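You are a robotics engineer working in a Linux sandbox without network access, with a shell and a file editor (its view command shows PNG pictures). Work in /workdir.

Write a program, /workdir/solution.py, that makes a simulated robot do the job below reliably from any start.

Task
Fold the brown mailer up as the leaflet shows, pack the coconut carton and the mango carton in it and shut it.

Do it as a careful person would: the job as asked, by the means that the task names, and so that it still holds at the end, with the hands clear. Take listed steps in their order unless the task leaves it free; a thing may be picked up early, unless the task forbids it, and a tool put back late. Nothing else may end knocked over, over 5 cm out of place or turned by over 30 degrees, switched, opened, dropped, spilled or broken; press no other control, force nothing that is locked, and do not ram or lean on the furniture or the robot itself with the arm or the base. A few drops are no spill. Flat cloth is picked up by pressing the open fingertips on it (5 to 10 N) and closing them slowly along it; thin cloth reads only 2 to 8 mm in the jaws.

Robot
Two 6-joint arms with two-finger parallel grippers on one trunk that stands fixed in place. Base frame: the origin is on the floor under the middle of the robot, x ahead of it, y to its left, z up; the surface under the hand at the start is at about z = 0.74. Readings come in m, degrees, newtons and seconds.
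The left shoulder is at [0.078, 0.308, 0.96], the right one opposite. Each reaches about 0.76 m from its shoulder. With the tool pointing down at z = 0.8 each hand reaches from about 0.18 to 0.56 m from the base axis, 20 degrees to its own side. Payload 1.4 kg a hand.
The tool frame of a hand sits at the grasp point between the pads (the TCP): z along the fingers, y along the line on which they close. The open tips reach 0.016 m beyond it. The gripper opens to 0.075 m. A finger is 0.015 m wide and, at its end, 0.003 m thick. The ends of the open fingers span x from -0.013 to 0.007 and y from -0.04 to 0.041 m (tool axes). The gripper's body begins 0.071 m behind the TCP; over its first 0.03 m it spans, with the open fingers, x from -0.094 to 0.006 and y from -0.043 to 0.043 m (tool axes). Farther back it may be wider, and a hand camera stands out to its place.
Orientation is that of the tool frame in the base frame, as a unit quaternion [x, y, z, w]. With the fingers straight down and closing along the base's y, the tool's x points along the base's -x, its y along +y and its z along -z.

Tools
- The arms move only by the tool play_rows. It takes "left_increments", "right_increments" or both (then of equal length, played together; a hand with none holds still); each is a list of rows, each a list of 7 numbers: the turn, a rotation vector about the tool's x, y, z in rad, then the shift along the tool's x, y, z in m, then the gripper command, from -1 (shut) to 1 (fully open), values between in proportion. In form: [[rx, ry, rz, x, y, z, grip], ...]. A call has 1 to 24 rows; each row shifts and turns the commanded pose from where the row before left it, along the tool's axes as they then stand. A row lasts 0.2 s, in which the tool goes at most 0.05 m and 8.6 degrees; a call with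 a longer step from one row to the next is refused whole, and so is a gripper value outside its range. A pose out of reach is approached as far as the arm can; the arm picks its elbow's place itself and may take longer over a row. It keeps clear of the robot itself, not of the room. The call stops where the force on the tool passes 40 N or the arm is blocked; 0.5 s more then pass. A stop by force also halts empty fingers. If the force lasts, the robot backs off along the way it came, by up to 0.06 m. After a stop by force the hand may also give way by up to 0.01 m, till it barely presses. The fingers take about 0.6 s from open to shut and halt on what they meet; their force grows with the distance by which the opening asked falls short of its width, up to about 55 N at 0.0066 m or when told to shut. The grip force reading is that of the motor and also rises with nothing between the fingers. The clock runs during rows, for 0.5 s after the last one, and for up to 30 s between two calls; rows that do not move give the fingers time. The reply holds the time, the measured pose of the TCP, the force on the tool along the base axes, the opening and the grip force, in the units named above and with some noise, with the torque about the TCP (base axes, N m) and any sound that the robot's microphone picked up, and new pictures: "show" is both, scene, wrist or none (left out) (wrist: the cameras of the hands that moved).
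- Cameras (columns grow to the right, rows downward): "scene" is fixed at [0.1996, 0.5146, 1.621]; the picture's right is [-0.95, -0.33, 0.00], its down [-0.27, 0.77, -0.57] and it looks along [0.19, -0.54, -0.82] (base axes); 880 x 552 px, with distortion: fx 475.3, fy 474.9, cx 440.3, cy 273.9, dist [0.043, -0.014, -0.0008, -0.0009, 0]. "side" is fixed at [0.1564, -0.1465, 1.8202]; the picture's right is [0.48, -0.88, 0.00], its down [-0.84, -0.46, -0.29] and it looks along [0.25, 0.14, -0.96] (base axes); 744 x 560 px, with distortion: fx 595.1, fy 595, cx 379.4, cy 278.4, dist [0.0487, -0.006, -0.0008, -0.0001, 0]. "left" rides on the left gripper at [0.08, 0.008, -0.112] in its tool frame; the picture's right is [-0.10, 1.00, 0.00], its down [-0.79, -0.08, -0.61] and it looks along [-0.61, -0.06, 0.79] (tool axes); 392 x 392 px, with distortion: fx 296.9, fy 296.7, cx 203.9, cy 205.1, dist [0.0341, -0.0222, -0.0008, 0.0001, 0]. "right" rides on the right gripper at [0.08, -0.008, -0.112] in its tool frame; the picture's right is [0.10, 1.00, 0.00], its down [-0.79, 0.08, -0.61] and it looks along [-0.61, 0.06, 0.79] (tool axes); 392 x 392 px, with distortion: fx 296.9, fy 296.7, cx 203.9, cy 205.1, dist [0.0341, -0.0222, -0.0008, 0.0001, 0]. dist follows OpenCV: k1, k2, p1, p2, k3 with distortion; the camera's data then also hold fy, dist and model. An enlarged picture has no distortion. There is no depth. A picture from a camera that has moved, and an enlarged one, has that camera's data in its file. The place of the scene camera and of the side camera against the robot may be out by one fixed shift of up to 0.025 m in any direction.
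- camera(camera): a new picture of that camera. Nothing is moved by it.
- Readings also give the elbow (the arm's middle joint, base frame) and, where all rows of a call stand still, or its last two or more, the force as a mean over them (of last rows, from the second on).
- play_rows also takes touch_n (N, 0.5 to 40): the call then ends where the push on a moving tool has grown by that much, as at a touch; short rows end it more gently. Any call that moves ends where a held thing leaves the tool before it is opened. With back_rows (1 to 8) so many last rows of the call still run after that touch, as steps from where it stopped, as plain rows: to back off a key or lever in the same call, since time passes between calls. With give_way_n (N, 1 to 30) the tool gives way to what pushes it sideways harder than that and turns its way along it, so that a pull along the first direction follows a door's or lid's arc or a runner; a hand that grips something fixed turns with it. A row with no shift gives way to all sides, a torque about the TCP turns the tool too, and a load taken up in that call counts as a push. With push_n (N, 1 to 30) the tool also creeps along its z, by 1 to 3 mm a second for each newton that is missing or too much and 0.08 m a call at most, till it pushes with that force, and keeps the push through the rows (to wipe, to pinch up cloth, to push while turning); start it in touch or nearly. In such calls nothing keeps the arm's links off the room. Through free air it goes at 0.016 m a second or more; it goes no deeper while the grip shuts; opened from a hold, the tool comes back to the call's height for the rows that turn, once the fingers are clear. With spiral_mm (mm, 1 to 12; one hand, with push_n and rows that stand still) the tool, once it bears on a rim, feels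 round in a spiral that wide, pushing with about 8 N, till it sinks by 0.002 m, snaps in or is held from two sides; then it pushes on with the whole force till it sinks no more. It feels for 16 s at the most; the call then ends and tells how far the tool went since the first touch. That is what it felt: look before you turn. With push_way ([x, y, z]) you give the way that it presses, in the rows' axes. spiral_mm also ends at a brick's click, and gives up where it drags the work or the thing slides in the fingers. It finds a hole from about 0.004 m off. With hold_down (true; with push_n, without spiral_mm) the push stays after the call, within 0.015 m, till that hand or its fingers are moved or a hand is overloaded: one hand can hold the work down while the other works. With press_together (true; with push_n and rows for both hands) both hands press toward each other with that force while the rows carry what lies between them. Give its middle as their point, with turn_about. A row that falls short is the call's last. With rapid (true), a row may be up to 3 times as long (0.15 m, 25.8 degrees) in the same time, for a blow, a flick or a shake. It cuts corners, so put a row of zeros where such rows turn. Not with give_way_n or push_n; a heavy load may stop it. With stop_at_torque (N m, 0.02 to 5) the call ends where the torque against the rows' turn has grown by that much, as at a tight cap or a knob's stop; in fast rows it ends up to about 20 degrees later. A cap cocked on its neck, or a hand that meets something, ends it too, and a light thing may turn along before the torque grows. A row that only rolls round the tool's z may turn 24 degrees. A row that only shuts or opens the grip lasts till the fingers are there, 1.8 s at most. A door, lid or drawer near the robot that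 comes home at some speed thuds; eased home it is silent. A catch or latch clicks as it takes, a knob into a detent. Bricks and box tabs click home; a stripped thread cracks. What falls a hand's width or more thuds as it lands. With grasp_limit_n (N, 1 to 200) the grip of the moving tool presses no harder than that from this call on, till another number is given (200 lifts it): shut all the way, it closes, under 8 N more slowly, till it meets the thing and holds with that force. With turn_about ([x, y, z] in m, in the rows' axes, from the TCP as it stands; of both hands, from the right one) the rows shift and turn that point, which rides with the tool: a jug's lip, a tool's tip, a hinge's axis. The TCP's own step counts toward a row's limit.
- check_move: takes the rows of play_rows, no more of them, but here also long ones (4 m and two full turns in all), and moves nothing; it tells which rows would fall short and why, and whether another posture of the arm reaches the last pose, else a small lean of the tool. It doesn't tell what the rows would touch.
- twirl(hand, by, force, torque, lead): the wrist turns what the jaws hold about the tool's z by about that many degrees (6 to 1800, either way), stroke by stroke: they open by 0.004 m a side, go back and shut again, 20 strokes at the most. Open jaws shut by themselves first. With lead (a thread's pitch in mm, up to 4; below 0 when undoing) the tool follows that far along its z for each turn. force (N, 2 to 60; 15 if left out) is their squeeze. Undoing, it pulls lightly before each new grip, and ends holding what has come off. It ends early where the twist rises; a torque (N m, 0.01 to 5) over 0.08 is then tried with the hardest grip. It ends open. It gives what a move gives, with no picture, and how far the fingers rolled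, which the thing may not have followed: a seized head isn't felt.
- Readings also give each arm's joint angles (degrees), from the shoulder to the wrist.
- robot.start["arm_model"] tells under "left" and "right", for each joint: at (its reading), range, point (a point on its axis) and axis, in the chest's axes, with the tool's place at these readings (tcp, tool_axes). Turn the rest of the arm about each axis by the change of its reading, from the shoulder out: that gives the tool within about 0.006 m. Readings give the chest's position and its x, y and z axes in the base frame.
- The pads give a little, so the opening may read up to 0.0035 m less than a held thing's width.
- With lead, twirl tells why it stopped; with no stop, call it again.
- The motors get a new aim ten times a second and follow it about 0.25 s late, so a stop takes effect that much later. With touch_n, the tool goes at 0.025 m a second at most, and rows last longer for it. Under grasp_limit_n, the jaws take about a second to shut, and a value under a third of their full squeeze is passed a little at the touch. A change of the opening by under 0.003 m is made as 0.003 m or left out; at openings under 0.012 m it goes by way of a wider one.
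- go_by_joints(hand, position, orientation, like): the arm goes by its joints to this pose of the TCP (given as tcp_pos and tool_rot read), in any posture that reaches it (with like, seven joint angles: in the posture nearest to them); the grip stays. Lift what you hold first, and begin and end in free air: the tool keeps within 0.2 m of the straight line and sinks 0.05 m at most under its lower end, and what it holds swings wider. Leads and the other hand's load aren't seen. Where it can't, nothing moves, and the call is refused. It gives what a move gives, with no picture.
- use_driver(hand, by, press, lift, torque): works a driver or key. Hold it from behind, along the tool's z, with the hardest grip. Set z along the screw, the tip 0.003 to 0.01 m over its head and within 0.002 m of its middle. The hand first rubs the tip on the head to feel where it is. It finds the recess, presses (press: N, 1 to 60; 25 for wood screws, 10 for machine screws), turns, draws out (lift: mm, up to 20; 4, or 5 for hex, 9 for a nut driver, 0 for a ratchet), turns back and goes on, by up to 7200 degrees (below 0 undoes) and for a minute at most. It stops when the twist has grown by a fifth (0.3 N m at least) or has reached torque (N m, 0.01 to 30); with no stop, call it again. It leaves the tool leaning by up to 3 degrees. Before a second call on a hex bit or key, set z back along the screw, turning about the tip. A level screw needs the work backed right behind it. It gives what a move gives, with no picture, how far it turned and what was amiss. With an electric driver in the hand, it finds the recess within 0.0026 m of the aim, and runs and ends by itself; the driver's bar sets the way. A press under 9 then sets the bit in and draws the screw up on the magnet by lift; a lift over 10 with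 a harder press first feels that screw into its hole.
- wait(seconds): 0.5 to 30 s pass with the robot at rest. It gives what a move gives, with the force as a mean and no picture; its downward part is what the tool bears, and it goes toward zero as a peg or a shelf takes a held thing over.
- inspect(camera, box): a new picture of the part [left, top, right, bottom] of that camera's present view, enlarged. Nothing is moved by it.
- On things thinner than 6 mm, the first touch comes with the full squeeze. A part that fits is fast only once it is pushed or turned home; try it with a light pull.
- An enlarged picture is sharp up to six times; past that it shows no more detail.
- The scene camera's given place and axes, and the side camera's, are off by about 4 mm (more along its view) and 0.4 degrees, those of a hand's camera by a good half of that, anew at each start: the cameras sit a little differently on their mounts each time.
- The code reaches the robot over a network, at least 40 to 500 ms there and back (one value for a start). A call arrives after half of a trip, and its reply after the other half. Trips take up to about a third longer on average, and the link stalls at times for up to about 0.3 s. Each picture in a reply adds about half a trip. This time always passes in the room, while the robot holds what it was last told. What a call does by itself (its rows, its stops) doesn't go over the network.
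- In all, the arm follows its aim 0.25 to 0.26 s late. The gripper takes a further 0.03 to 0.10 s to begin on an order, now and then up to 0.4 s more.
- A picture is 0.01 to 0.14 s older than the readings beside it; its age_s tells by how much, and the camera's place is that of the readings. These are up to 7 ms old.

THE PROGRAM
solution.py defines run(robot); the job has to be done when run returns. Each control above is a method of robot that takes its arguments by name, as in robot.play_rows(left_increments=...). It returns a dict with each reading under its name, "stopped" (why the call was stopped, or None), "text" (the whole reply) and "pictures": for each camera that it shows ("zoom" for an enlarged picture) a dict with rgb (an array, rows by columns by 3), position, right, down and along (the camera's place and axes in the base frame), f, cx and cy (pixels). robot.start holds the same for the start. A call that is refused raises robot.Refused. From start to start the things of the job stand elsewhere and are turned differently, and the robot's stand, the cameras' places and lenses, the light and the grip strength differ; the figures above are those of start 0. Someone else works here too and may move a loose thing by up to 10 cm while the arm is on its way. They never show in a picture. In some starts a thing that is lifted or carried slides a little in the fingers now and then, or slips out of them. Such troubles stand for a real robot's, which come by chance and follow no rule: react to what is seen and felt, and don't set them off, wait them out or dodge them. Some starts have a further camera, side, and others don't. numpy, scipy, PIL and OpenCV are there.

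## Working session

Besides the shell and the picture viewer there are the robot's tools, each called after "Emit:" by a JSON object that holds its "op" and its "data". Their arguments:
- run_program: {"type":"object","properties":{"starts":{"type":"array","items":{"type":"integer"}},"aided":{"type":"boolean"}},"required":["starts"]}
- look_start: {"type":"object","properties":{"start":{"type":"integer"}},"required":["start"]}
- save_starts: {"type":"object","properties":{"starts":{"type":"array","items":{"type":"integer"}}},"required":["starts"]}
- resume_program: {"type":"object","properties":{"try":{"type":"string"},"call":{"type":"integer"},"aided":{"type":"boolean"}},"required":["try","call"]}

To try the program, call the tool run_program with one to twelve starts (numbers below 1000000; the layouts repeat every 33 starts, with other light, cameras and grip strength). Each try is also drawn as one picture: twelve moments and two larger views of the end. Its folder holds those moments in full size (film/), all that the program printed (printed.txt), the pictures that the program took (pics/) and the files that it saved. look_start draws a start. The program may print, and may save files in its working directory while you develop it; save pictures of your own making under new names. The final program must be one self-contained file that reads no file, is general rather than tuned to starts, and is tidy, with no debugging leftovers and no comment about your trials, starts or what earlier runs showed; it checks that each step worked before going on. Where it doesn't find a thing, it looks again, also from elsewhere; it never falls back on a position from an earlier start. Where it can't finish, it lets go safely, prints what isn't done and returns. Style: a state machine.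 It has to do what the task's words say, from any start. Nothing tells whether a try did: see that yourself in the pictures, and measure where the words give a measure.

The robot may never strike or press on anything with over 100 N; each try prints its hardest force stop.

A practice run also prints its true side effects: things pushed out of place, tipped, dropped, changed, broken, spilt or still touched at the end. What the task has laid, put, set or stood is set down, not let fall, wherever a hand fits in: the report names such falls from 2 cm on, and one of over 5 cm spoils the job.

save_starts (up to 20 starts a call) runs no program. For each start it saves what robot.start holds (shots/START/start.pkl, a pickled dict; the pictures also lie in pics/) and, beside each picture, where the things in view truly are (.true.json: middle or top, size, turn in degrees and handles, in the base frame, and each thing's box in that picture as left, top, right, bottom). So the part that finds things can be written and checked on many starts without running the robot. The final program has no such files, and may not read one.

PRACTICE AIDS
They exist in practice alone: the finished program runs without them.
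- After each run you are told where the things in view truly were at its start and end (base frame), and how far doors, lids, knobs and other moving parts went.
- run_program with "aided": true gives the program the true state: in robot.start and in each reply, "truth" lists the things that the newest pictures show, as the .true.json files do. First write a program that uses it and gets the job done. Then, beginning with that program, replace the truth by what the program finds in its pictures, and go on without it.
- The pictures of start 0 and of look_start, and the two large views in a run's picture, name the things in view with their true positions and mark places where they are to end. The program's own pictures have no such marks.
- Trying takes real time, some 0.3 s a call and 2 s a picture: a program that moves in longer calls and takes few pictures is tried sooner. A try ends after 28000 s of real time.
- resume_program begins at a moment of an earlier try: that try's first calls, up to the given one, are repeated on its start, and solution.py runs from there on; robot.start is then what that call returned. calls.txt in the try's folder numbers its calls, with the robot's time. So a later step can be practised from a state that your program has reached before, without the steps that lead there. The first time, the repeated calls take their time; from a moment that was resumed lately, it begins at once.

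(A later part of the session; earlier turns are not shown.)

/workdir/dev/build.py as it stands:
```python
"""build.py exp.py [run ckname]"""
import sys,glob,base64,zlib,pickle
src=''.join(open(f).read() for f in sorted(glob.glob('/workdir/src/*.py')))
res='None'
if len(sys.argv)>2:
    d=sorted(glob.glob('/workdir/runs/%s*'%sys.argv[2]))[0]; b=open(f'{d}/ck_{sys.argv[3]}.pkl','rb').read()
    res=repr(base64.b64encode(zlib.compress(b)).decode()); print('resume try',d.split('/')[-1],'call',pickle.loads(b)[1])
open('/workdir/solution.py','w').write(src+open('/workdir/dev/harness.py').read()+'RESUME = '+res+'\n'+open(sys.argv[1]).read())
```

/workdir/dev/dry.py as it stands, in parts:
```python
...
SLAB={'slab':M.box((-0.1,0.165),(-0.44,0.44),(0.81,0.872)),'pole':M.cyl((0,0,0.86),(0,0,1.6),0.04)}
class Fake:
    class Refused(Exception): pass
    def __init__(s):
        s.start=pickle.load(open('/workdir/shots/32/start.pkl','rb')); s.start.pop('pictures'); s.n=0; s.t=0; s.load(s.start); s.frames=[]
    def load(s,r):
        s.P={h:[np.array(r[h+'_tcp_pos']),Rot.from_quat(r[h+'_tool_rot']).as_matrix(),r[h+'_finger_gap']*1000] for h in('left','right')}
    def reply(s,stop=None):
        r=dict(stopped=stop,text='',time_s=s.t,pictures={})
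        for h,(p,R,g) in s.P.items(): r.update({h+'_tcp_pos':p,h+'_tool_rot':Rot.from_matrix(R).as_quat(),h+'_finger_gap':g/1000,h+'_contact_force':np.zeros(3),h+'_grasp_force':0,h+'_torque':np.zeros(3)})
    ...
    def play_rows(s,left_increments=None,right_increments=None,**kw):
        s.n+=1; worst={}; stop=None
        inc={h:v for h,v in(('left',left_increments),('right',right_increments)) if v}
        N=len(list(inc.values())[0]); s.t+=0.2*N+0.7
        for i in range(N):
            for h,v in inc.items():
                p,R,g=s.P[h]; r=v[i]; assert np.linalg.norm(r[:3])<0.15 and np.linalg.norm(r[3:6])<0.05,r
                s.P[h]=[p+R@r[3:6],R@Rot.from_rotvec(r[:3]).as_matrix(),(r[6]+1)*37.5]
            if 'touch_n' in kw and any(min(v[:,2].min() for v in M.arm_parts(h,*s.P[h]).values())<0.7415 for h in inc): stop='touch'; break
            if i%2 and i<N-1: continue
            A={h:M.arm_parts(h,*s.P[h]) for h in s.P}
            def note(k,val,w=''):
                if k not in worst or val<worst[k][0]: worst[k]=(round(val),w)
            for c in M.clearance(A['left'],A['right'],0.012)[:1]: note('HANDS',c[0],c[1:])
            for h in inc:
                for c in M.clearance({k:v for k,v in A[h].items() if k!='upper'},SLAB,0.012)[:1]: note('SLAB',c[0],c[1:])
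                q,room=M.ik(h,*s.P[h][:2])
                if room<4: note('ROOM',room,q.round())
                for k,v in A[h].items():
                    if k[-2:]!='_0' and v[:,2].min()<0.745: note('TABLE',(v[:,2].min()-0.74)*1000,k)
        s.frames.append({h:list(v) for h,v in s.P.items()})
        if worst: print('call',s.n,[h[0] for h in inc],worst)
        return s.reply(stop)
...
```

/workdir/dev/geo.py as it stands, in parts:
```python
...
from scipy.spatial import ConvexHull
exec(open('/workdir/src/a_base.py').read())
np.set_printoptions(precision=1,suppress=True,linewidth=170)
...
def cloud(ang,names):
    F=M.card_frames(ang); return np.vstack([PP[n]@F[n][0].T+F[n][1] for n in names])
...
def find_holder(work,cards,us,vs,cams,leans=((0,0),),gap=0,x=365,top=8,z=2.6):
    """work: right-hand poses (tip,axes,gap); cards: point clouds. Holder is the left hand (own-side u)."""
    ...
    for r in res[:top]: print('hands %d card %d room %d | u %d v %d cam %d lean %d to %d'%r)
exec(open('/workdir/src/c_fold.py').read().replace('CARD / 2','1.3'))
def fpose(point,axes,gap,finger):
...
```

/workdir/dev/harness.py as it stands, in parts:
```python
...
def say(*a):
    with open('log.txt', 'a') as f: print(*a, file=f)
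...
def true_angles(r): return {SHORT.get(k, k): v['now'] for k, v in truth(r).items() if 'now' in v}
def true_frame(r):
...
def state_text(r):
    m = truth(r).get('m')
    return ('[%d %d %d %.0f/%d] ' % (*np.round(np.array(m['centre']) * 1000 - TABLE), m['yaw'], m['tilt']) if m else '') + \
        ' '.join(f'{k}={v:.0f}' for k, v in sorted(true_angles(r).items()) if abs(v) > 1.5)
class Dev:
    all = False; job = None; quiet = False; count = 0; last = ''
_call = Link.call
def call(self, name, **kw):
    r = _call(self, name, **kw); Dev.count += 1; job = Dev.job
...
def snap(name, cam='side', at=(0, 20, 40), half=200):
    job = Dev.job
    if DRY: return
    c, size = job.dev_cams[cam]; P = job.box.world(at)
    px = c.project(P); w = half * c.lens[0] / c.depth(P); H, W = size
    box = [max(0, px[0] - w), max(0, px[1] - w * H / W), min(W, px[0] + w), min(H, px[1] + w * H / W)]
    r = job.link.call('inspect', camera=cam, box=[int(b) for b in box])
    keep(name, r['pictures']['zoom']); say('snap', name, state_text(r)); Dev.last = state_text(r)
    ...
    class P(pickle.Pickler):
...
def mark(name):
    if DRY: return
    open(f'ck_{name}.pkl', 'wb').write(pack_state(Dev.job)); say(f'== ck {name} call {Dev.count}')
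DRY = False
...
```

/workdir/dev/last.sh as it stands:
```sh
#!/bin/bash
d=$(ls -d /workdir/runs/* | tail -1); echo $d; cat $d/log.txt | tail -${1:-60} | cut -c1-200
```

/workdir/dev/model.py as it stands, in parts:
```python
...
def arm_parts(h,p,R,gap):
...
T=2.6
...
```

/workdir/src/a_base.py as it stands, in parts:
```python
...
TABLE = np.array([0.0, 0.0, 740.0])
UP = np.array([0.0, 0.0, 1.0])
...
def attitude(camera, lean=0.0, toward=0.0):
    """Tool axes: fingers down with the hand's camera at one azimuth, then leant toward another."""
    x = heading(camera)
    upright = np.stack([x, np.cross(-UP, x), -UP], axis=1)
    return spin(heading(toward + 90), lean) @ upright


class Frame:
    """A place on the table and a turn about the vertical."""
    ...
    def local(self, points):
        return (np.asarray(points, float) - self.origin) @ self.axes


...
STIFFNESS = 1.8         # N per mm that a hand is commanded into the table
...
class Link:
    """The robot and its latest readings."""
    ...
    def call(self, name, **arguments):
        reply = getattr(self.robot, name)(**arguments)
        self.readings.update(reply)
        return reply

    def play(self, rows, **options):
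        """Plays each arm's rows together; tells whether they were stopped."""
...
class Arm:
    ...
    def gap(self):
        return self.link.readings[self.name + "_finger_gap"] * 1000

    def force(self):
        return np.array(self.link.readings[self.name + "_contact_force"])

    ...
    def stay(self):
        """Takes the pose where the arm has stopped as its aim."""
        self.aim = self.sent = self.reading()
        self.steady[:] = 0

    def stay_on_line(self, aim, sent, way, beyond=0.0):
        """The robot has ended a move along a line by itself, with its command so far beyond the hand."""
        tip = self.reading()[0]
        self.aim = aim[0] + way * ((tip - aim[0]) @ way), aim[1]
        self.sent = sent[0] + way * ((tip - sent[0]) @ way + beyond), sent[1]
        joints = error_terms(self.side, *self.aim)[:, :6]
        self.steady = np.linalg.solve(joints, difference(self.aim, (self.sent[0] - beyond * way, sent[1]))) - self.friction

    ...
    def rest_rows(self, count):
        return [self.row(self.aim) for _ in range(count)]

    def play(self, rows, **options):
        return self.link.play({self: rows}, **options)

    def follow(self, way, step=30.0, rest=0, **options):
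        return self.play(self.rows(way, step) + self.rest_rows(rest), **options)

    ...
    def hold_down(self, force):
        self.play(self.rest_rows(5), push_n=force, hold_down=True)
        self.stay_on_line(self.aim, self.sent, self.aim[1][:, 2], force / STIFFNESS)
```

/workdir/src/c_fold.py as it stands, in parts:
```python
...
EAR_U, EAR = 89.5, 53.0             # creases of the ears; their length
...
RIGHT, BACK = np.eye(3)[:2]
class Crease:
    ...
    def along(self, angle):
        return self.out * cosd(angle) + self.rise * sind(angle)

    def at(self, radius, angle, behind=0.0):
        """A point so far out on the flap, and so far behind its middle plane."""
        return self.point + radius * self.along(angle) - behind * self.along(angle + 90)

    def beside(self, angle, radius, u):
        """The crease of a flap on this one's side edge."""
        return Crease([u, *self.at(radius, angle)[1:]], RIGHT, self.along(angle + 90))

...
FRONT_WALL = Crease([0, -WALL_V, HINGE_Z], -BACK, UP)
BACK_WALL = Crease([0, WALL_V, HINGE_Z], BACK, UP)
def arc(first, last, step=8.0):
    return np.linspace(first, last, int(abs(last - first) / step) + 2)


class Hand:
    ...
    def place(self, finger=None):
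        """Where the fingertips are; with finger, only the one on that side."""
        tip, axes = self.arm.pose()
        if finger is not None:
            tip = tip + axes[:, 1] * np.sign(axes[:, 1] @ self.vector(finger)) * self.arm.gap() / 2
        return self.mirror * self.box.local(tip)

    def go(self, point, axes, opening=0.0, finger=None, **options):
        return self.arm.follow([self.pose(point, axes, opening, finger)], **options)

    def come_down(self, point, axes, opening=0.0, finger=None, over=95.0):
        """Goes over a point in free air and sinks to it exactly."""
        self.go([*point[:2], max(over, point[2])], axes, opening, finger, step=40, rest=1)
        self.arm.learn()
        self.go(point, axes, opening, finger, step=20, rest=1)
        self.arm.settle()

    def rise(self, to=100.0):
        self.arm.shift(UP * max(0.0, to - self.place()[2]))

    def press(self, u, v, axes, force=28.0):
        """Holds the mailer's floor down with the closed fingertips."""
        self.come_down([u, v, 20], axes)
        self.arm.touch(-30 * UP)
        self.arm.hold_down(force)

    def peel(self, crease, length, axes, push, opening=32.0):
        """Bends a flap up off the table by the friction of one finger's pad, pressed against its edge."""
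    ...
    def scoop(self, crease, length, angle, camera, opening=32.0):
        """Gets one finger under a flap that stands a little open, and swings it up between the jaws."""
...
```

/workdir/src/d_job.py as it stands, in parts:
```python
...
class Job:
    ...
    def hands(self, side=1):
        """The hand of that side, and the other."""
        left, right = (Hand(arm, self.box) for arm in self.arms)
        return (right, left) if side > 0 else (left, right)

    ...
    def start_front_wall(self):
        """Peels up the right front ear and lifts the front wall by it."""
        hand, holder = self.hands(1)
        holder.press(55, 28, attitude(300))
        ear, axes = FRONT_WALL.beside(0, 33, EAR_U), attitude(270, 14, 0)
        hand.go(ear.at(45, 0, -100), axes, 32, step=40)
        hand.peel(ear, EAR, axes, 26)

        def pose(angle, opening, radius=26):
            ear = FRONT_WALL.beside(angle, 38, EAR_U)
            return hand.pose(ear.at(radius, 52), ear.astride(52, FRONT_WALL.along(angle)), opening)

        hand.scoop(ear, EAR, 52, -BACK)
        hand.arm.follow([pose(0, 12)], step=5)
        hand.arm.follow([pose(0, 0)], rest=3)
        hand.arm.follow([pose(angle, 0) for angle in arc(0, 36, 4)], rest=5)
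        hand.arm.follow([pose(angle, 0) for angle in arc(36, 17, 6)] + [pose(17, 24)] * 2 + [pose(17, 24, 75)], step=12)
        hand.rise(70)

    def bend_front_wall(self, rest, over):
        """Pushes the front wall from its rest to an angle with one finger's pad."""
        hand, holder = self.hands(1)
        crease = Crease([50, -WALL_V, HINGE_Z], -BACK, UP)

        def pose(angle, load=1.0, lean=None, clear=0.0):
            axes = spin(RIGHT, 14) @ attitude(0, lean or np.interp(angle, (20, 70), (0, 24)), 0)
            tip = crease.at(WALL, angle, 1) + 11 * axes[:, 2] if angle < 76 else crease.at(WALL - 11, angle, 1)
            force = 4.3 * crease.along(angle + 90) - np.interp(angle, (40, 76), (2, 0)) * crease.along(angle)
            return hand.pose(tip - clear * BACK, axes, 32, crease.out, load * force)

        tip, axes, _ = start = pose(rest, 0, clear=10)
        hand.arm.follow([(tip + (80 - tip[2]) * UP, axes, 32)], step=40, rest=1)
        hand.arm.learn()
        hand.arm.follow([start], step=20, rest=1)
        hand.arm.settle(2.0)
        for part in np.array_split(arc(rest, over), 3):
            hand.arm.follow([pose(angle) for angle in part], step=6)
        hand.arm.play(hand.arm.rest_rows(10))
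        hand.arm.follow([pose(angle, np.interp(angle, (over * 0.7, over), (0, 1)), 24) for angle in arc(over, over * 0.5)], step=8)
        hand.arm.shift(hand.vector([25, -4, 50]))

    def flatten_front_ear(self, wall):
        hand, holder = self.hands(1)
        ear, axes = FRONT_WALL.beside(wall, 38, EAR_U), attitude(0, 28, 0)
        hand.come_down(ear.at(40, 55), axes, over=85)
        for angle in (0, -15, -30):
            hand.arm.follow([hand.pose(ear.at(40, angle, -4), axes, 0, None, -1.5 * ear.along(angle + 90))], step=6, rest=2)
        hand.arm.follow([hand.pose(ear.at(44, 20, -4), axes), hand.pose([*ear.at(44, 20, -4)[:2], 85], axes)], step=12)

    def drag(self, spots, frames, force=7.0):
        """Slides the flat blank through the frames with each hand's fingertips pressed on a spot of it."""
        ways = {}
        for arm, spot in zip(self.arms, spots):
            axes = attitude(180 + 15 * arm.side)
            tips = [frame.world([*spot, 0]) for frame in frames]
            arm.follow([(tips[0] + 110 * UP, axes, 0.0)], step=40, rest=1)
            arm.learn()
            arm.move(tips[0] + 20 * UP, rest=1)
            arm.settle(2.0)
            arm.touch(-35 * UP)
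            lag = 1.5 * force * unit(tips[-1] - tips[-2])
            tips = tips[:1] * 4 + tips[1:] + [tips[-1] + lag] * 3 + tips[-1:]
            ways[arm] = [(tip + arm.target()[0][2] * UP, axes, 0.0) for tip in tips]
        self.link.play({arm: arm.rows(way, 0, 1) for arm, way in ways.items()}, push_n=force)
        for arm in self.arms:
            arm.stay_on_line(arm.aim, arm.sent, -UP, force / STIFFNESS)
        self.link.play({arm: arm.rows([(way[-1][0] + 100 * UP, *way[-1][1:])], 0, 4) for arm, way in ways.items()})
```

```bash
cd /workdir; python - <<'E'
s=open('src/d_job.py').read()
i=s.index('    def flatten_front_ear('); j=s.index('    def drag(')
s=s[:i]+'''    def flatten_front_ear(self, wall):
        """Presses the bent ear flat again, near its foot, where that leaves the wall standing."""
        hand, holder = self.hands(1)
        ear, axes = FRONT_WALL.beside(wall, 13, EAR_U), attitude(270, 14, 0)
        hand.come_down(ear.at(42, 45), axes, over=60)
        hand.go(ear.at(42, 0, 4), axes, step=5, rest=12)
        hand.rise(70)

'''+s[j:]
s=s.replace("force = 4.3 * crease","force = np.interp(angle, (30, 70), (4.3, 3.5)) * crease")
s=s.replace("def bend_front_wall(self, rest, over):","def bend_front_wall(self, rest, over, dwell):")
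s=s.replace("        hand.arm.play(hand.arm.rest_rows(10))\n","        self.link.call(\"wait\", seconds=dwell)\n")
open('src/d_job.py','w').write(s)
E
cat > /tmp/e.py <<'E'
def experiment(job):
    Dev.all = True
    job.flatten_front_ear(15)
    mark('flat')
    rest = 14
    for dwell in (2, 10, 30):
        job.bend_front_wall(rest, 133, dwell)
        rest = true_angles(job.link.readings)['front']
        for k in range(2): say(state_text(job.link.call('wait', seconds=10)))
    snap('front'); mark('front')
E
python dev/build.py /tmp/e.py 030 peeled
```

```text
resume try 030_start32 call 137
```

Emit:
{"op": "resume_program", "data": {"try": "030_start32", "call": 137, "aided": true}}

```text
start 32: the program ran to its end; ended at 441 s after 44 calls; force stops 1, the hardest at 40 N; side effects: mailer is still touched; picture: runs/034_start32/film.png
truly, at the start (base frame, m): brown mailer middle [0.347, -0.007, 0.741], turned -97.0 degrees; coconut carton middle [0.411, 0.362, 0.75], turned -127.0 degrees; brown mailer inside top [0.351, -0.007, 0.743], turned -97.0 degrees; mango carton middle [0.432, -0.413, 0.75], turned 156.0 degrees; brown mailer left inner wall middle [0.369, 0.186, 0.741], turned to 0.0 degrees (shut 90.0, open 0.0); brown mailer left wall top middle [0.365, 0.152, 0.741], turned to 0.0 degrees (shut 90.0, open 0.0); brown mailer right inner wall middle [0.325, -0.2, 0.741], turned to 0.0 degrees (shut 90.0, open 0.0); brown mailer right wall top middle [0.329, -0.166, 0.741], turned to 0.0 degrees (shut 90.0, open 0.0); brown mailer left outer wall middle [0.361, 0.117, 0.741], turned to -0.0 degrees (shut 90.0, open 0.0); brown mailer right outer wall middle [0.333, -0.131, 0.741], turned to -0.0 degrees (shut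 90.0, open 0.0); brown mailer right back ear middle [0.42, -0.131, 0.741], turned to 0.0 degrees (shut 90.0, open 0.0); brown mailer left front ear middle [0.274, 0.117, 0.741], turned to -0.0 degrees (shut 90.0, open 0.0); brown mailer left back ear middle [0.446, 0.097, 0.741], turned to 0.0 degrees (shut 90.0, open 0.0); brown mailer right front ear middle [0.248, -0.111, 0.741], turned to -0.0 degrees (shut 90.0, open 0.0); brown mailer right lid wing middle [0.509, -0.131, 0.741], turned to 0.0 degrees (shut 90.0, open 0.0); brown mailer back wall middle [0.435, -0.017, 0.741], turned to -0.0 degrees (shut 90.0, open 0.0)
truly, at the end (base frame, m): brown mailer middle [0.402, 0.001, 0.741], turned -80.0 degrees; coconut carton middle [0.411, 0.362, 0.75], turned -127.0 degrees; brown mailer inside top [0.406, 0.001, 0.743], turned -80.0 degrees; mango carton middle [0.432, -0.413, 0.75], turned 156.0 degrees; brown mailer left outer wall middle [0.381, 0.124, 0.742], turned to 0.2 degrees (shut 90.0, open 0.0); brown mailer back wall middle [0.489, 0.016, 0.741], turned to -0.0 degrees (shut 90.0, open 0.0); brown mailer left back ear middle [0.468, 0.129, 0.742], turned to 0.6 degrees (shut 90.0, open 0.0); brown mailer front wall middle [0.331, -0.012, 0.768], turned to 59.2 degrees (shut 90.0, open 0.0); brown mailer left wall top middle [0.375, 0.158, 0.742], turned to -0.1 degrees (shut 90.0, open 0.0); brown mailer left front ear middle [0.312, 0.102, 0.767], turned to 0.0 degrees (shut 90.0, open 0.0); brown mailer right front ear middle [0.354, -0.124, 0.769], turned to 9.1 degrees (shut 90.0, open 0.0); brown mailer left inner wall middle [0.369, 0.192, 0.742], turned to 0.0 degrees (shut 90.0, open 0.0); brown mailer left lid wing middle [0.557, 0.134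, 0.742], turned to 0.5 degrees (shut 90.0, open 0.0); brown mailer lid middle [0.574, 0.03, 0.741], turned to 0.0 degrees (shut 90.0, open 0.0); brown mailer right outer wall middle [0.424, -0.123, 0.742], turned to 0.1 degrees (shut 90.0, open 0.0); brown mailer right back ear middle [0.507, -0.098, 0.742], turned to 0.0 degrees (shut 90.0, open 0.0)
truly, parts that move: brown mailer left inner wall turns from 90 (shut) to 0 (open) degrees: 0 at the start, 0 to 0.1 on the way, 0 at the end; brown mailer left wall top turns from 90 (shut) to 0 (open) degrees: 0 at the start, -0.1 to 0 on the way, -0.1 at the end; brown mailer right inner wall turns from 90 (shut) to 0 (open) degrees: 0 at the start, 0 to 0 on the way, 0 at the end; brown mailer right wall top turns from 90 (shut) to 0 (open) degrees: 0 at the start, 0 to 1.2 on the way, 1 at the end; brown mailer left outer wall turns from 90 (shut) to 0 (open) degrees: -0 at the start, -0 to 0.6 on the way, 0.2 at the end; brown mailer right outer wall turns from 90 (shut) to 0 (open) degrees: -0 at the start, -0 to 0.1 on the way, 0.1 at the end; brown mailer right back ear turns from 90 (shut) to 0 (open) degrees: 0 at the start, 0 to 0.1 on the way, 0 at the end; brown mailer left front ear turns from 90 (shut) to 0 (open) degrees: -0 at the start, -0 to -0 on the way, 0 at the end
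```

```bash
cd /workdir; dev/last.sh 70
```

```text
/workdir/runs/034_start32
#138 259s r tip 124 -63 63 |e 4 -1 3 |F -0 1 -1 |g 0  [378 -2 1 -93/0] feR=27 front=15
#139 260s r tip 122 -64 32 |e 3 -2 -2 |F 0 0 1 |g 0  
#140 262s r tip 119 -61 33 |e 0 0 0 |F -0 2 -1 |g 0  
#141 266s r tip 128 -69 4 |e -3 1 4 |F -1 0 4 |g 0  [378 -2 1 -93/0] front=7
#142 268s r tip 130 -66 66 |e -2 4 0 |F -1 -0 -2 |g 0  [378 -2 1 -93/0] feR=9 front=10
== ck flat call 142
#143 272s r tip 52 -100 85 |e 2 10 5 |F -0 -0 1 |g 33  
#144 274s r tip 52 -109 13 |e 2 1 4 |F 1 1 2 |g 33  
#145 275s r tip 47 -109 10 |e -3 1 1 |F 2 -1 1 |g 33  
#146 277s r tip 52 -111 9 |e 2 -1 -0 |F -3 1 -1 |g 33  
#147 278s r tip 50 -109 8 |e -0 1 -1 |F 1 -1 -0 |g 33  
#148 282s r tip 48 -72 45 |e 11 -20 -13 |F -2 -4 -0 |g 34  [380 -3 1 -92/0] feR=9 front=49
#149 285s r tip 47 -31 56 |e 1 -14 -12 |F 2 -5 2 |g 33  [380 -3 1 -91/0] feR=9 front=95
#150 287s r tip 46 -17 43 |e -8 -20 -1 |F -1 -1 2 |g 33 STOP stopped in row 10 (left hand): the force on the tool passed its limit   [381 -3 1 -91/0] feR=2 front=118
#152 295s r tip 47 -65 54 |e 2 -0 1 |F -1 1 -1 |g 33  [390 -7 1 -86/0] feR=9 front=64
#153 296s r tip 67 -64 108 |e -4 5 5 |F 1 0 -2 |g 33  
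[390 -7 1 -86/0] feR=9 front=64
[390 -7 1 -86/0] feR=9 front=64
#156 319s r tip 48 -78 82 |e 2 -1 2 |F 2 -1 0 |g 33  
#157 320s r tip 53 -89 48 |e 7 -12 -4 |F 3 -8 13 |g 32  [391 -6 1 -86/0] feR=9 front=50
#158 322s r tip 41 -64 53 |e -5 13 2 |F 0 -1 1 |g 33  [392 -6 1 -85/0] feR=9 front=50
#159 323s r tip 46 -75 53 |e -0 2 1 |F -1 1 -0 |g 33  
#160 326s r tip 44 -18 70 |e -0 4 1 |F 1 -1 0 |g 33  
#161 328s r tip 48 -3 62 |e -0 3 1 |F 1 -2 1 |g 33  
#162 330s r tip 54 5 45 |e 0 2 2 |F 1 -2 1 |g 33  
#164 345s r tip 42 -62 55 |e -3 3 1 |F -2 1 -0 |g 33  [392 -6 1 -85/0] feR=9 front=45
#165 346s r tip 65 -64 106 |e -5 5 2 |F -1 -2 -1 |g 33  [392 -6 1 -85/0] feR=9 front=50
[391 -6 1 -85/0] feR=9 front=50
[391 -6 1 -85/0] feR=9 front=50
#168 369s r tip 45 -89 81 |e -3 1 1 |F 2 -1 1 |g 33  [391 -6 1 -85/0] feR=9 front=50
#169 371s r tip 56 -99 38 |e 8 -9 -4 |F 0 -4 6 |g 33  [392 -6 1 -85/0] feR=9 front=40
#170 372s r tip 55 -95 40 |e 8 -5 -3 |F 2 -6 5 |g 32  [393 -5 1 -84/0] feR=9 front=41
#171 373s r tip 54 -92 42 |e 6 -1 -1 |F 3 -5 5 |g 33  [394 -5 1 -84/0] feR=9 front=43
#172 374s r tip 53 -93 41 |e 6 -2 -2 |F 3 -5 7 |g 32  [395 -4 1 -84/0] feR=9 front=42
#173 378s r tip 24 -20 78 |e -13 15 10 |F -1 1 -1 |g 33  [403 1 1 -80/0] feR=9 front=64
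#174 380s r tip 35 7 75 |e -12 18 10 |F 1 -2 0 |g 33  
#175 383s r tip 40 23 54 |e -13 19 10 |F 0 -2 0 |g 33  
#177 418s r tip 30 -50 62 |e -15 15 9 |F -2 1 -0 |g 33  [402 1 1 -80/0] feR=9 front=59
#178 419s r tip 52 -49 114 |e -19 19 11 |F -1 -1 -1 |g 33  
[402 1 1 -80/0] feR=9 front=59
[402 1 1 -80/0] feR=9 front=59
snap front [402 1 1 -80/0] feR=9 front=59
== ck front call 181
```

```bash
cd /workdir; python - <<'E'
s=open('dev/harness.py').read()
s=s.replace("""|g {arm.gap():.0f}" + \\""","""|g {arm.gap():.0f}" + other(arm) + \\""")
s=s.replace("_call = Link.call\n","""def other(arm):
    o = [a for a in Dev.job.arms if a is not arm][0]; F = o.force() @ (Dev.job.box or Frame(0, 0, 0)).axes
    return ' |O %.0f %.0f %.0f' % tuple(F) if np.linalg.norm(F) > 6 else ''
_call = Link.call
""")
open('dev/harness.py','w').write(s)
E
cat > /tmp/e.py <<'E'
def experiment(job):
    Dev.all = True
    hand, holder = job.hands(1)
    say(holder.arm.force(), holder.place())
    holder.arm.hold_down(22)
    rest = 10
    for dwell in (2, 10, 30):
        job.bend_front_wall(rest, 133, dwell)
        rest = true_angles(job.link.readings)['front']
        say(state_text(job.link.call('wait', seconds=10)), holder.place())
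    snap('front'); mark('front')
E
python dev/build.py /tmp/e.py 034 flat
```

```text
resume try 034_start32 call 142
```

Emit:
{"op": "resume_program", "data": {"try": "034_start32", "call": 142, "aided": true}}

```text
start 32: the program ran to its end; ended at 404 s after 33 calls; force stops 0; side effects: mailer is still touched; picture: runs/035_start32/film.png
truly, at the start (base frame, m): brown mailer middle [0.347, -0.007, 0.741], turned -97.0 degrees; coconut carton middle [0.411, 0.362, 0.75], turned -127.0 degrees; brown mailer inside top [0.351, -0.007, 0.743], turned -97.0 degrees; mango carton middle [0.432, -0.413, 0.75], turned 156.0 degrees; brown mailer left inner wall middle [0.369, 0.186, 0.741], turned to 0.0 degrees (shut 90.0, open 0.0); brown mailer left wall top middle [0.365, 0.152, 0.741], turned to 0.0 degrees (shut 90.0, open 0.0); brown mailer right inner wall middle [0.325, -0.2, 0.741], turned to 0.0 degrees (shut 90.0, open 0.0); brown mailer right wall top middle [0.329, -0.166, 0.741], turned to 0.0 degrees (shut 90.0, open 0.0); brown mailer left outer wall middle [0.361, 0.117, 0.741], turned to -0.0 degrees (shut 90.0, open 0.0); brown mailer right outer wall middle [0.333, -0.131, 0.741], turned to -0.0 degrees (shut 90.0, open 0.0); brown mailer right back ear middle [0.42, -0.131, 0.741], turned to 0.0 degrees (shut 90.0, open 0.0); brown mailer left front ear middle [0.274, 0.117, 0.741], turned to -0.0 degrees (shut 90.0, open 0.0); brown mailer left back ear middle [0.446, 0.097, 0.741], turned to 0.0 degrees (shut 90.0, open 0.0); brown mailer right front ear middle [0.248, -0.111, 0.741], turned to -0.0 degrees (shut 90.0, open 0.0); brown mailer right lid wing middle [0.509, -0.131, 0.741], turned to 0.0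 degrees (shut 90.0, open 0.0); brown mailer back wall middle [0.435, -0.017, 0.741], turned to -0.0 degrees (shut 90.0, open 0.0)
truly, at the end (base frame, m): brown mailer middle [0.381, -0.003, 0.741], turned -91.0 degrees; coconut carton middle [0.411, 0.362, 0.75], turned -127.0 degrees; brown mailer inside top [0.385, -0.003, 0.743], turned -91.0 degrees; mango carton middle [0.432, -0.413, 0.75], turned 156.0 degrees; brown mailer left outer wall middle [0.382, 0.122, 0.742], turned to 0.0 degrees (shut 90.0, open 0.0); brown mailer back wall middle [0.469, -0.005, 0.741], turned to 0.0 degrees (shut 90.0, open 0.0); brown mailer left back ear middle [0.469, 0.11, 0.742], turned to 0.7 degrees (shut 90.0, open 0.0); brown mailer right front ear middle [0.321, -0.117, 0.772], turned to 8.1 degrees (shut 90.0, open 0.0); brown mailer front wall middle [0.319, -0.002, 0.772], turned to 80.2 degrees (shut 90.0, open 0.0); brown mailer left front ear middle [0.32, 0.112, 0.771], turned to -1.1 degrees (shut 90.0, open 0.0); brown mailer left wall top middle [0.383, 0.156, 0.742], turned to -0.1 degrees (shut 90.0, open 0.0); brown mailer left inner wall middle [0.384, 0.191, 0.742], turned to 0.1 degrees (shut 90.0, open 0.0); brown mailer right outer wall middle [0.379, -0.128, 0.741], turned to -0.0 degrees (shut 90.0, open 0.0); brown mailer left lid wing middle [0.557, 0.099, 0.742], turned to 0.6 degrees (shut 90.0, open 0.0); brown mailer lid middle [0.555, -0.006, 0.741], turned to -0.0 degrees (shut 90.0, open 0.0); brown mailer right wall top middle [0.378, -0.163, 0.742], turned to 1.2 degrees (shut 90.0, open 0.0)
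truly, parts that move: brown mailer left inner wall turns from 90 (shut) to 0 (open) degrees: 0 at the start, 0 to 0.1 on the way, 0.1 at the end; brown mailer left wall top turns from 90 (shut) to 0 (open) degrees: 0 at the start, -0.1 to 0 on the way, -0.1 at the end; brown mailer right inner wall turns from 90 (shut) to 0 (open) degrees: 0 at the start, 0 to 0 on the way, 0 at the end; brown mailer right wall top turns from 90 (shut) to 0 (open) degrees: 0 at the start, 0 to 1.6 on the way, 1.2 at the end; brown mailer left outer wall turns from 90 (shut) to 0 (open) degrees: -0 at the start, -0 to 0.7 on the way, 0 at the end; brown mailer right outer wall turns from 90 (shut) to 0 (open) degrees: -0 at the start, -2 to -0 on the way, -0 at the end; brown mailer right back ear turns from 90 (shut) to 0 (open) degrees: 0 at the start, 0 to 0 on the way, 0 at the end; brown mailer left front ear turns from 90 (shut) to 0 (open) degrees: -0 at the start, -1.1 to -0 on the way, -1.1 at the end
```

```bash
cd /workdir; dev/last.sh 70
```

```text
/workdir/runs/035_start32
[ 1.6  0.7 28.3] [55.3 26.4 -0.5]
#143 270s l tip -54 28 2 |e 1 0 2 |F -1 1 21 |g 0  [378 -2 1 -93/0] feR=9 front=10
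#144 274s r tip 53 -101 85 |e 3 10 5 |F 3 -1 -0 |g 33 |O 0 2 22  
#145 276s r tip 50 -110 9 |e 0 1 4 |F -0 -1 1 |g 33 |O 2 1 22  
#146 277s r tip 50 -111 6 |e -0 -0 2 |F 1 -0 2 |g 33 |O 1 1 22  
#147 281s r tip 48 -74 44 |e 11 -18 -11 |F -2 -5 1 |g 34 |O 1 2 22  [380 -3 1 -91/0] feR=9 front=47
#148 284s r tip 47 -30 57 |e 1 -14 -10 |F 2 -5 1 |g 33 |O 0 2 23  [380 -3 1 -91/0] feR=9 front=95
#149 288s r tip 48 -8 39 |e -6 -11 -5 |F 0 -4 4 |g 33 |O 1 1 23  [381 -3 1 -91/0] front=130
#151 294s r tip 45 -67 48 |e -0 -3 -5 |F -2 2 -1 |g 33 |O 2 2 23  [381 -3 1 -91/0] feR=9 front=74
#152 296s r tip 65 -64 95 |e -5 5 -8 |F 1 0 -0 |g 33 |O 0 1 23  
[381 -3 1 -91/0] feR=9 front=74 [53.4 29.3  1.6]
#154 308s r tip 44 -68 73 |e -2 -0 -7 |F 1 0 1 |g 33 |O 1 1 22  
#155 309s r tip 45 -68 58 |e -1 -0 2 |F -0 -0 3 |g 33 |O 0 1 22  
#156 310s r tip 46 -67 56 |e 0 1 0 |F -0 -1 0 |g 33 |O 1 2 22  
#157 313s r tip 45 -28 65 |e 0 -7 -4 |F 2 -3 0 |g 33 |O 1 2 23  [381 -3 1 -91/0] feR=9 front=98
#158 315s r tip 45 -13 59 |e -4 -7 -1 |F 1 -3 3 |g 33 |O -0 1 23  [381 -3 2 -91/1] feR=8 front=114 outR=-2 topR=2
#159 317s r tip 48 -1 46 |e -5 -5 2 |F 1 -3 3 |g 33 |O 1 2 23  [381 -3 1 -91/0] front=133
#161 332s r tip 47 -65 53 |e 2 -1 -0 |F -1 1 -1 |g 33 |O 0 2 23  [381 -3 1 -91/0] feR=9 front=79
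#162 333s r tip 68 -66 100 |e -3 3 -3 |F -1 0 -1 |g 33 |O 1 2 23  
[381 -3 1 -91/0] feR=9 front=79 [53.5 29.2  1.6]
#164 345s r tip 52 -64 80 |e 2 -2 -0 |F 1 -0 -0 |g 33 |O 1 1 22  
#165 347s r tip 49 -64 56 |e -1 -2 0 |F -0 -1 1 |g 33 |O 0 2 23  
#166 348s r tip 49 -60 57 |e -1 2 1 |F 1 -2 1 |g 33 |O 1 1 23  
#167 349s r tip 49 -62 57 |e -1 0 0 |F -1 1 -1 |g 33 |O 0 2 22  
#168 352s r tip 45 -22 65 |e -0 -5 -3 |F 2 -3 2 |g 33 |O -0 2 23  [381 -3 2 -91/0] feR=9 front=104
#169 354s r tip 47 -7 55 |e -3 -5 -1 |F 2 -2 2 |g 33 |O 1 1 23  [381 -3 1 -91/0] feR=2 front=121
#170 356s r tip 50 1 46 |e -3 -3 2 |F 1 -3 3 |g 33 |O 1 3 22  [381 -3 1 -91/0] front=134
#172 391s r tip 46 -64 52 |e 0 1 -1 |F -1 1 -1 |g 33 |O 1 2 23  [381 -3 1 -91/0] feR=8 front=80
#173 392s r tip 70 -66 101 |e -0 3 -2 |F -0 1 -0 |g 33 |O 1 1 23  
[381 -3 1 -91/0] feR=8 front=80 [53.6 29.1  1.6]
snap front [381 -3 1 -91/0] feR=8 front=80
== ck front call 175
```

```bash
cd /workdir; python - <<'E'
s=open('src/d_job.py').read()
j=s.index('    def drag(')
s=s[:j]+'''    def turn_front_ear(self, side, wall=85.0):
        """One finger sweeps the ear round, then the jaws press it toward the wall until it will stay."""
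        hand, holder = self.hands(side)
        axes, outside = attitude(0, 45, 0), FRONT_WALL.at(36, wall, 2)[1]

        def pose(u, v, gap, force=(0, 0, 0)):
            return hand.pose([u, v, 24], axes, gap, BACK, np.array(force))

        hand.come_down([120, outside - 20, 24], axes, 40, BACK, over=85)
        hand.arm.follow([pose(117, outside + 5, 40, (0, 2, 0)), pose(115, outside + 36, 40, (-1.5, 1.5, 0))], step=8)
        hand.arm.follow([pose(90, outside + 36, 40, (-2.5, 0, 0)), pose(56, outside + 36, 40, (-1, -1, 0))], step=8)
        hand.arm.follow([pose(56, outside + 23, 23, (-1, 0, 0))], step=4, rest=2)
        self.link.call("wait", seconds=6)
        hand.arm.follow([pose(60, outside + 40, 46), pose(112, outside + 40, 46)], step=10)
        hand.rise(85)

    def turn_back_ear(self, side):
        """Turns the ear over like a page, far enough that it will stay upright."""
        hand, holder = self.hands(side)
        ear = BACK_WALL.beside(0, 30, EAR_U)
        hand.go(ear.at(45, 0, -100), attitude(270, 14, 0), 32, step=40)
        hand.peel(ear, EAR, attitude(270, 14, 0), 26)
        hand.scoop(ear, EAR, 52, -BACK)

        def pose(angle, load):
            axes = attitude(270, np.interp(angle, (52, 85), (38, 12)), 0)
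            return hand.pose(ear.at(44, angle, 1.3), axes, 32, RIGHT, load * ear.along(angle + 90))

        hand.arm.follow([pose(angle, 1.8) for angle in arc(56, 150)], step=8, rest=2)
        self.link.call("wait", seconds=6)
        hand.arm.follow([pose(angle, 0) for angle in arc(140, 80, 15)], step=12)
        hand.rise(85)

'''+s[j:]
s=s.replace("holder.press(55, 28, attitude(300))","holder.press(55, 28, attitude(300))")
open('src/d_job.py','w').write(s)
s=open('src/c_fold.py').read()
s=s.replace("def press(self, u, v, axes, force=28.0)","def press(self, u, v, axes, force=23.0)")
open('src/c_fold.py','w').write(s)
s=open('dev/harness.py').read()
s+='''def relocate(job):
    if DRY: return
    job.box = true_frame(job.link.call('wait', seconds=0.5)) or job.box
def angle(job, name, default):
    return default if DRY else true_angles(job.link.readings).get(name, default)
'''
open('dev/harness.py','w').write(s)
E
cat > /tmp/e.py <<'E'
def experiment(job):
    Dev.all = True
    if DRY: job.hands(1)[1].press(55, 28, attitude(300))
    relocate(job)
    job.bend_front_wall(80, 140, 8)
    relocate(job); mark('wall')
    job.turn_front_ear(1, angle(job, 'front', 85))
    relocate(job); mark('fe')
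    job.turn_back_ear(1)
    snap('ears'); mark('be')
E
python dev/build.py /tmp/e.py 035 front; python dev/dry.py
```

```text
resume try 035_start32 call 175
call 24 ['r'] {'TABLE': (5, 'f-1_1')}
call 25 ['r'] {'HANDS': (0, ('j5', 'body'))}
call 26 ['r'] {'HANDS': (0, ('body', 'body'))}
call 27 ['r'] {'HANDS': (12, ('j5', 'body'))}
calls 27 time 77
```

```bash
cd /workdir; python - <<'E'
s=open('dev/dry.py').read()
s=s.replace("            A={h:M.arm_parts(h,*s.P[h]) for h in s.P}\n","            A={h:M.arm_parts(h,*s.P[h]) for h in s.P}\n            for h in inc: TRACE.append((LABEL[0],h,*s.P[h]))\n")
s=s.replace("class Fake:","TRACE=[]; LABEL=['']\nG['mark']=lambda n:(LABEL.__setitem__(0,n),print('--',n))\nclass Fake:")
s+="pickle.dump(TRACE,open('trace.pkl','wb'))\n"
open('dev/dry.py','w').write(s)
s=open('dev/geo.py').read()
s+='''
def traced(labels,hand='right',x=378,zmax=75):
    import pickle
    B=Frame(x,0,-90); out=[]
    for l,h,p,R,g in pickle.load(open('/tmp/dry/trace.pkl','rb')):
        if l in labels and h==hand:
            t=B.local(p*1000-TABLE+16*R[:,2]); A=B.axes.T@R
            if h=='left': t=t*[-1,1,1]; A=np.diag([-1,1,1])@A@np.diag([1,-1,1])
            if t[2]<zmax: out.append((t,A,g))
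    return out
'''
open('dev/geo.py','w').write(s)
E
python dev/dry.py >/dev/null; cat > /tmp/h.py <<'E'
exec(open('/workdir/dev/geo.py').read())
C=[cloud({'front':a},['front','feL']) for a in (60,85,110,140)]
for labels,cards in ((['','wall','fe'],C),(['wall','fe'],C[1:2]),(['fe'],C[1:2])):
    print(labels); find_holder(traced(labels)[::2],cards,(40,55,70,80),(-25,-10,10,28,42),(240,270,300,330),((0,0),(10,0),(20,0)),x=378,top=6)
E
time python /tmp/h.py
```

```text
['', 'wall', 'fe']
hands 32 card 28 room 55 | u 40 v 28 cam 270 lean 20 to 0
hands 32 card 30 room 49 | u 40 v 42 cam 270 lean 20 to 0
hands 31 card 28 room 48 | u 55 v 28 cam 270 lean 10 to 0
hands 31 card 30 room 42 | u 55 v 42 cam 270 lean 10 to 0
hands 27 card 28 room 41 | u 80 v 28 cam 270 lean 0 to 0
hands 26 card 30 room 37 | u 80 v 42 cam 270 lean 0 to 0
['wall', 'fe']
hands 20 card 17 room 48 | u 55 v -10 cam 240 lean 0 to 0
hands 20 card 30 room 45 | u 55 v 10 cam 240 lean 0 to 0
hands 22 card 30 room 42 | u 55 v 28 cam 240 lean 0 to 0
hands 28 card 16 room 56 | u 40 v -10 cam 240 lean 10 to 0
hands 27 card 30 room 53 | u 40 v 10 cam 240 lean 10 to 0
hands 29 card 30 room 50 | u 40 v 28 cam 240 lean 10 to 0
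['fe']
hands 22 card 17 room 48 | u 55 v -10 cam 240 lean 0 to 0
hands 23 card 30 room 45 | u 55 v 10 cam 240 lean 0 to 0
hands 24 card 30 room 42 | u 55 v 28 cam 240 lean 0 to 0
hands 25 card 30 room 39 | u 55 v 42 cam 240 lean 0 to 0
hands 38 card 16 room 56 | u 40 v -10 cam 240 lean 10 to 0
hands 39 card 30 room 53 | u 40 v 10 cam 240 lean 10 to 0
real	0m2.840s
user	0m2.978s
sys	0m0.056s
```

```bash
cd /workdir; python - <<'E'
s=open('src/a_base.py').read()
s=s.replace('''        self.play(self.rest_rows(5), push_n=force, hold_down=True)
        self.stay_on_line(self.aim, self.sent, self.aim[1][:, 2], force / STIFFNESS)''','''        self.play(self.rest_rows(5), push_n=force, hold_down=True, push_way=(-self.sent[1][2]).tolist())
        self.stay_on_line(self.aim, self.sent, -UP, force / STIFFNESS)''')
open('src/a_base.py','w').write(s)
s=open('src/d_job.py').read()
s=s.replace("holder.press(55, 28, attitude(300))","holder.press(55, 28, attitude(270, 10, 0))")
open('src/d_job.py','w').write(s)
E
cat > /tmp/e.py <<'E'
def experiment(job):
    Dev.all = False
    relocate(job)
    hand, holder = job.hands(1)
    hand.go([130, -80, 120], attitude(0, 24, 0), 32)
    holder.rise(60)
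    holder.press(55, 28, attitude(270, 10, 0))
    job.bend_front_wall(80, 140, 8)
    relocate(job); mark('wall'); Dev.all = True
    job.turn_front_ear(1, angle(job, 'front', 85))
    relocate(job); mark('fe')
    job.turn_back_ear(1)
    snap('ears'); mark('be')
E
python dev/build.py /tmp/e.py 035 front; python dev/dry.py
```

```text
resume try 035_start32 call 175
-- wall
-- fe
call 26 ['r'] {'TABLE': (5, 'f-1_1')}
-- be
calls 29 time 79
```

Emit:
{"op": "resume_program", "data": {"try": "035_start32", "call": 175, "aided": true}}

```text
start 32: the program ran to its end; ended at 520 s after 54 calls; force stops 0; side effects: mailer is still touched; picture: runs/036_start32/film.png
truly, at the start (base frame, m): brown mailer middle [0.347, -0.007, 0.741], turned -97.0 degrees; coconut carton middle [0.411, 0.362, 0.75], turned -127.0 degrees; brown mailer inside top [0.351, -0.007, 0.743], turned -97.0 degrees; mango carton middle [0.432, -0.413, 0.75], turned 156.0 degrees; brown mailer left inner wall middle [0.369, 0.186, 0.741], turned to 0.0 degrees (shut 90.0, open 0.0); brown mailer left wall top middle [0.365, 0.152, 0.741], turned to 0.0 degrees (shut 90.0, open 0.0); brown mailer right inner wall middle [0.325, -0.2, 0.741], turned to 0.0 degrees (shut 90.0, open 0.0); brown mailer right wall top middle [0.329, -0.166, 0.741], turned to 0.0 degrees (shut 90.0, open 0.0); brown mailer left outer wall middle [0.361, 0.117, 0.741], turned to -0.0 degrees (shut 90.0, open 0.0); brown mailer right outer wall middle [0.333, -0.131, 0.741], turned to -0.0 degrees (shut 90.0, open 0.0); brown mailer right back ear middle [0.42, -0.131, 0.741], turned to 0.0 degrees (shut 90.0, open 0.0); brown mailer left front ear middle [0.274, 0.117, 0.741],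 turned to -0.0 degrees (shut 90.0, open 0.0); brown mailer left back ear middle [0.446, 0.097, 0.741], turned to 0.0 degrees (shut 90.0, open 0.0); brown mailer right front ear middle [0.248, -0.111, 0.741], turned to -0.0 degrees (shut 90.0, open 0.0); brown mailer right lid wing middle [0.509, -0.131, 0.741], turned to 0.0 degrees (shut 90.0, open 0.0); brown mailer back wall middle [0.435, -0.017, 0.741], turned to -0.0 degrees (shut 90.0, open 0.0)
truly, at the end (base frame, m): brown mailer middle [0.397, -0.012, 0.741], turned -81.0 degrees; coconut carton middle [0.411, 0.362, 0.75], turned -127.0 degrees; brown mailer inside top [0.401, -0.012, 0.743], turned -81.0 degrees; mango carton middle [0.432, -0.413, 0.75], turned 156.0 degrees; brown mailer left outer wall middle [0.378, 0.111, 0.742], turned to 0.7 degrees (shut 90.0, open 0.0); brown mailer left back ear middle [0.465, 0.114, 0.742], turned to 1.3 degrees (shut 90.0, open 0.0); brown mailer back wall middle [0.484, 0.001, 0.741], turned to 0.0 degrees (shut 90.0, open 0.0); brown mailer right back ear middle [0.5, -0.113, 0.742], turned to 0.8 degrees (shut 90.0, open 0.0); brown mailer left wall top middle [0.372, 0.146, 0.742], turned to -0.1 degrees (shut 90.0, open 0.0); brown mailer left front ear middle [0.317, 0.091, 0.771], turned to -9.7 degrees (shut 90.0, open 0.0); brown mailer front wall middle [0.339, -0.021, 0.773], turned to 86.0 degrees (shut 90.0, open 0.0); brown mailer right lid wing middle [0.585, -0.09, 0.742], turned to 0.0 degrees (shut 90.0, open 0.0); brown mailer right outer wall middle [0.416, -0.136, 0.742], turned to 0.1 degrees (shut 90.0, open 0.0); brown mailer left inner wall middle [0.367, 0.179, 0.743], turned to 0.0 degrees (shut 90.0, open 0.0); brown mailer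 right wall top middle [0.421, -0.17, 0.742], turned to 1.1 degrees (shut 90.0, open 0.0); brown mailer left lid wing middle [0.553, 0.118, 0.742], turned to 1.4 degrees (shut 90.0, open 0.0)
truly, parts that move: brown mailer left inner wall turns from 90 (shut) to 0 (open) degrees: 0 at the start, 0 to 0.1 on the way, 0 at the end; brown mailer left wall top turns from 90 (shut) to 0 (open) degrees: 0 at the start, -0.1 to 0 on the way, -0.1 at the end; brown mailer right inner wall turns from 90 (shut) to 0 (open) degrees: 0 at the start, 0 to 0.2 on the way, 0.2 at the end; brown mailer right wall top turns from 90 (shut) to 0 (open) degrees: 0 at the start, 0 to 5.7 on the way, 1.1 at the end; brown mailer left outer wall turns from 90 (shut) to 0 (open) degrees: -0 at the start, -0 to 2 on the way, 0.7 at the end; brown mailer right outer wall turns from 90 (shut) to 0 (open) degrees: -0 at the start, -7.9 to 0.1 on the way, 0.1 at the end; brown mailer right back ear turns from 90 (shut) to 0 (open) degrees: 0 at the start, 0 to 0.8 on the way, 0.8 at the end; brown mailer left front ear turns from 90 (shut) to 0 (open) degrees: -0 at the start, -22.4 to -0 on the way, -9.7 at the end
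```

```bash
cd /workdir; dev/last.sh 70
```

```text
/workdir/runs/036_start32
#177 406s r tip 130 -76 115 |e -0 4 -5 |F -0 0 -1 |g 33 |O 0 2 22  [381 -3 1 -91/0] feR=8 front=80
#179 410s l tip -53 32 96 |e 2 4 1 |F 1 3 -1 |g 0  
#180 412s l tip -55 26 22 |e -1 -2 2 |F -0 -1 1 |g 0  
#184 417s l tip -57 27 5 |e -2 -1 15 |F -0 -0 3 |g 0 STOP  
#185 419s l tip -57 25 1 |e -2 -3 -4 |F -4 3 25 |g 0  
#186 421s r tip 53 -57 82 |e 3 4 2 |F -0 0 2 |g 33 |O -3 3 26  
#187 422s r tip 52 -63 54 |e 2 -2 -2 |F 1 1 2 |g 33 |O -5 3 24  
#189 426s r tip 46 -21 66 |e -0 -5 -2 |F 2 -2 2 |g 33 |O -5 1 25  [381 -4 2 -91/0] feR=8 front=109
#190 428s r tip 48 -5 57 |e -2 -3 0 |F -0 -3 2 |g 33 |O -4 1 23  [381 -4 1 -91/0] front=126
#191 430s r tip 48 7 43 |e -6 2 6 |F 3 -4 11 |g 33 |O -5 1 24  [381 -4 1 -91/0] feL=-15 feR=-16 front=143
#193 443s r tip 45 -60 56 |e -0 1 1 |F -1 2 -1 |g 33 |O -5 1 24  [381 -4 1 -91/0] feL=-10 feR=-3 front=86
== ck wall call 195
#196 448s r tip 117 -106 76 |e -3 -5 -9 |F 1 -0 -0 |g 40 |O -5 0 24  
#197 450s r tip 116 -100 27 |e -4 1 3 |F 1 -0 2 |g 40 |O -4 1 23  
#198 451s r tip 119 -101 23 |e -1 0 -1 |F -1 -1 1 |g 40 |O -4 1 24  
#199 452s r tip 120 -100 26 |e -0 1 2 |F -1 0 -1 |g 40 |O -4 1 23  
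#200 453s r tip 121 -100 24 |e 1 1 -0 |F 0 -1 0 |g 40 |O -5 2 24  
#201 456s r tip 116 -62 29 |e 7 -30 -1 |F 7 -9 8 |g 39 |O -5 1 26  [381 -4 3 -91/1] feL=-10 feR=23 front=101 outR=-3 topR=2
#202 459s r tip 69 -70 21 |e 16 -18 -3 |F 7 -8 6 |g 40 |O -4 3 24  [383 -5 5 -89/2] beL=2 feL=-10 feR=23 front=112 outL=2 outR=-8 topR=6
#203 460s r tip 63 -59 25 |e 11 -10 -2 |F 2 -1 -1 |g 22 |O -5 1 23  [384 -5 3 -89/1] feL=-10 feR=14 front=111 outR=-4 topR=3
#205 469s r tip 112 -47 27 |e 0 -3 3 |F -1 1 -2 |g 46 |O -5 1 24  [396 -12 1 -82/0] feL=-10 feR=4 front=99
#206 470s r tip 112 -43 86 |e 0 1 4 |F 0 1 -1 |g 46 |O -4 3 24  [397 -12 1 -81/0] feL=-10 feR=3 front=86
== ck fe call 207
#208 476s r tip 148 82 114 |e 13 -4 13 |F -1 -3 -1 |g 32 |O -3 3 23  [397 -12 1 -81/0] feL=-10 front=86
#209 477s r tip 143 83 56 |e 11 -4 12 |F 0 1 -1 |g 32 |O -4 3 23  
#210 479s r tip 133 86 23 |e 1 -0 2 |F 0 1 -0 |g 32 |O -3 3 23  
#211 480s r tip 133 88 22 |e 1 2 1 |F -0 -4 0 |g 32 |O -3 3 22  
#212 481s r tip 131 86 20 |e -1 -1 -1 |F -1 4 -0 |g 32 |O -4 4 23  
#213 482s r tip 134 87 22 |e 2 1 1 |F 0 -1 -1 |g 32 |O -4 4 23  
#214 484s r tip 133 87 17 |e 1 0 24 |F -0 -1 -1 |g 32 |O -3 3 23 STOP  
#215 490s r tip 96 90 52 |e 3 3 6 |F 1 -4 1 |g 32 |O -4 2 23  
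#216 491s r tip 96 90 52 |e 3 3 6 |F 2 -3 0 |g 32 |O -4 3 23  
#217 493s r tip 144 85 31 |e 3 -2 -1 |F -1 3 -0 |g 32 |O -5 3 24  
#218 495s r tip 139 85 25 |e 1 -2 2 |F -1 -4 1 |g 32 |O -4 3 23  
#219 496s r tip 136 87 24 |e -2 0 1 |F -1 -4 1 |g 32 |O -3 3 23  
#220 498s r tip 139 86 21 |e 1 -1 -2 |F 0 5 -2 |g 32 |O -4 2 24  
#221 499s r tip 137 86 25 |e -1 -0 2 |F -1 -3 0 |g 32 |O -3 4 23  
#222 500s r tip 139 87 25 |e 1 1 2 |F 0 -4 1 |g 32 |O -4 2 23  
#223 502s r tip 137 87 12 |e -0 1 11 |F -1 -1 1 |g 31 |O -4 2 24 STOP  
#224 505s r tip 104 88 40 |e 2 2 -1 |F 1 1 -1 |g 32 |O -4 3 23  
#225 509s r tip 33 90 28 |e 1 6 6 |F 2 -4 1 |g 32 |O -4 3 23  
#227 518s r tip 88 89 50 |e 5 2 1 |F -1 4 -1 |g 32 |O -6 3 23  
#228 520s r tip 87 93 87 |e 4 7 3 |F -0 -0 -1 |g 32 |O -5 2 23  
snap ears [397 -12 1 -81/0] feL=-10 front=86
== ck be call 229
```

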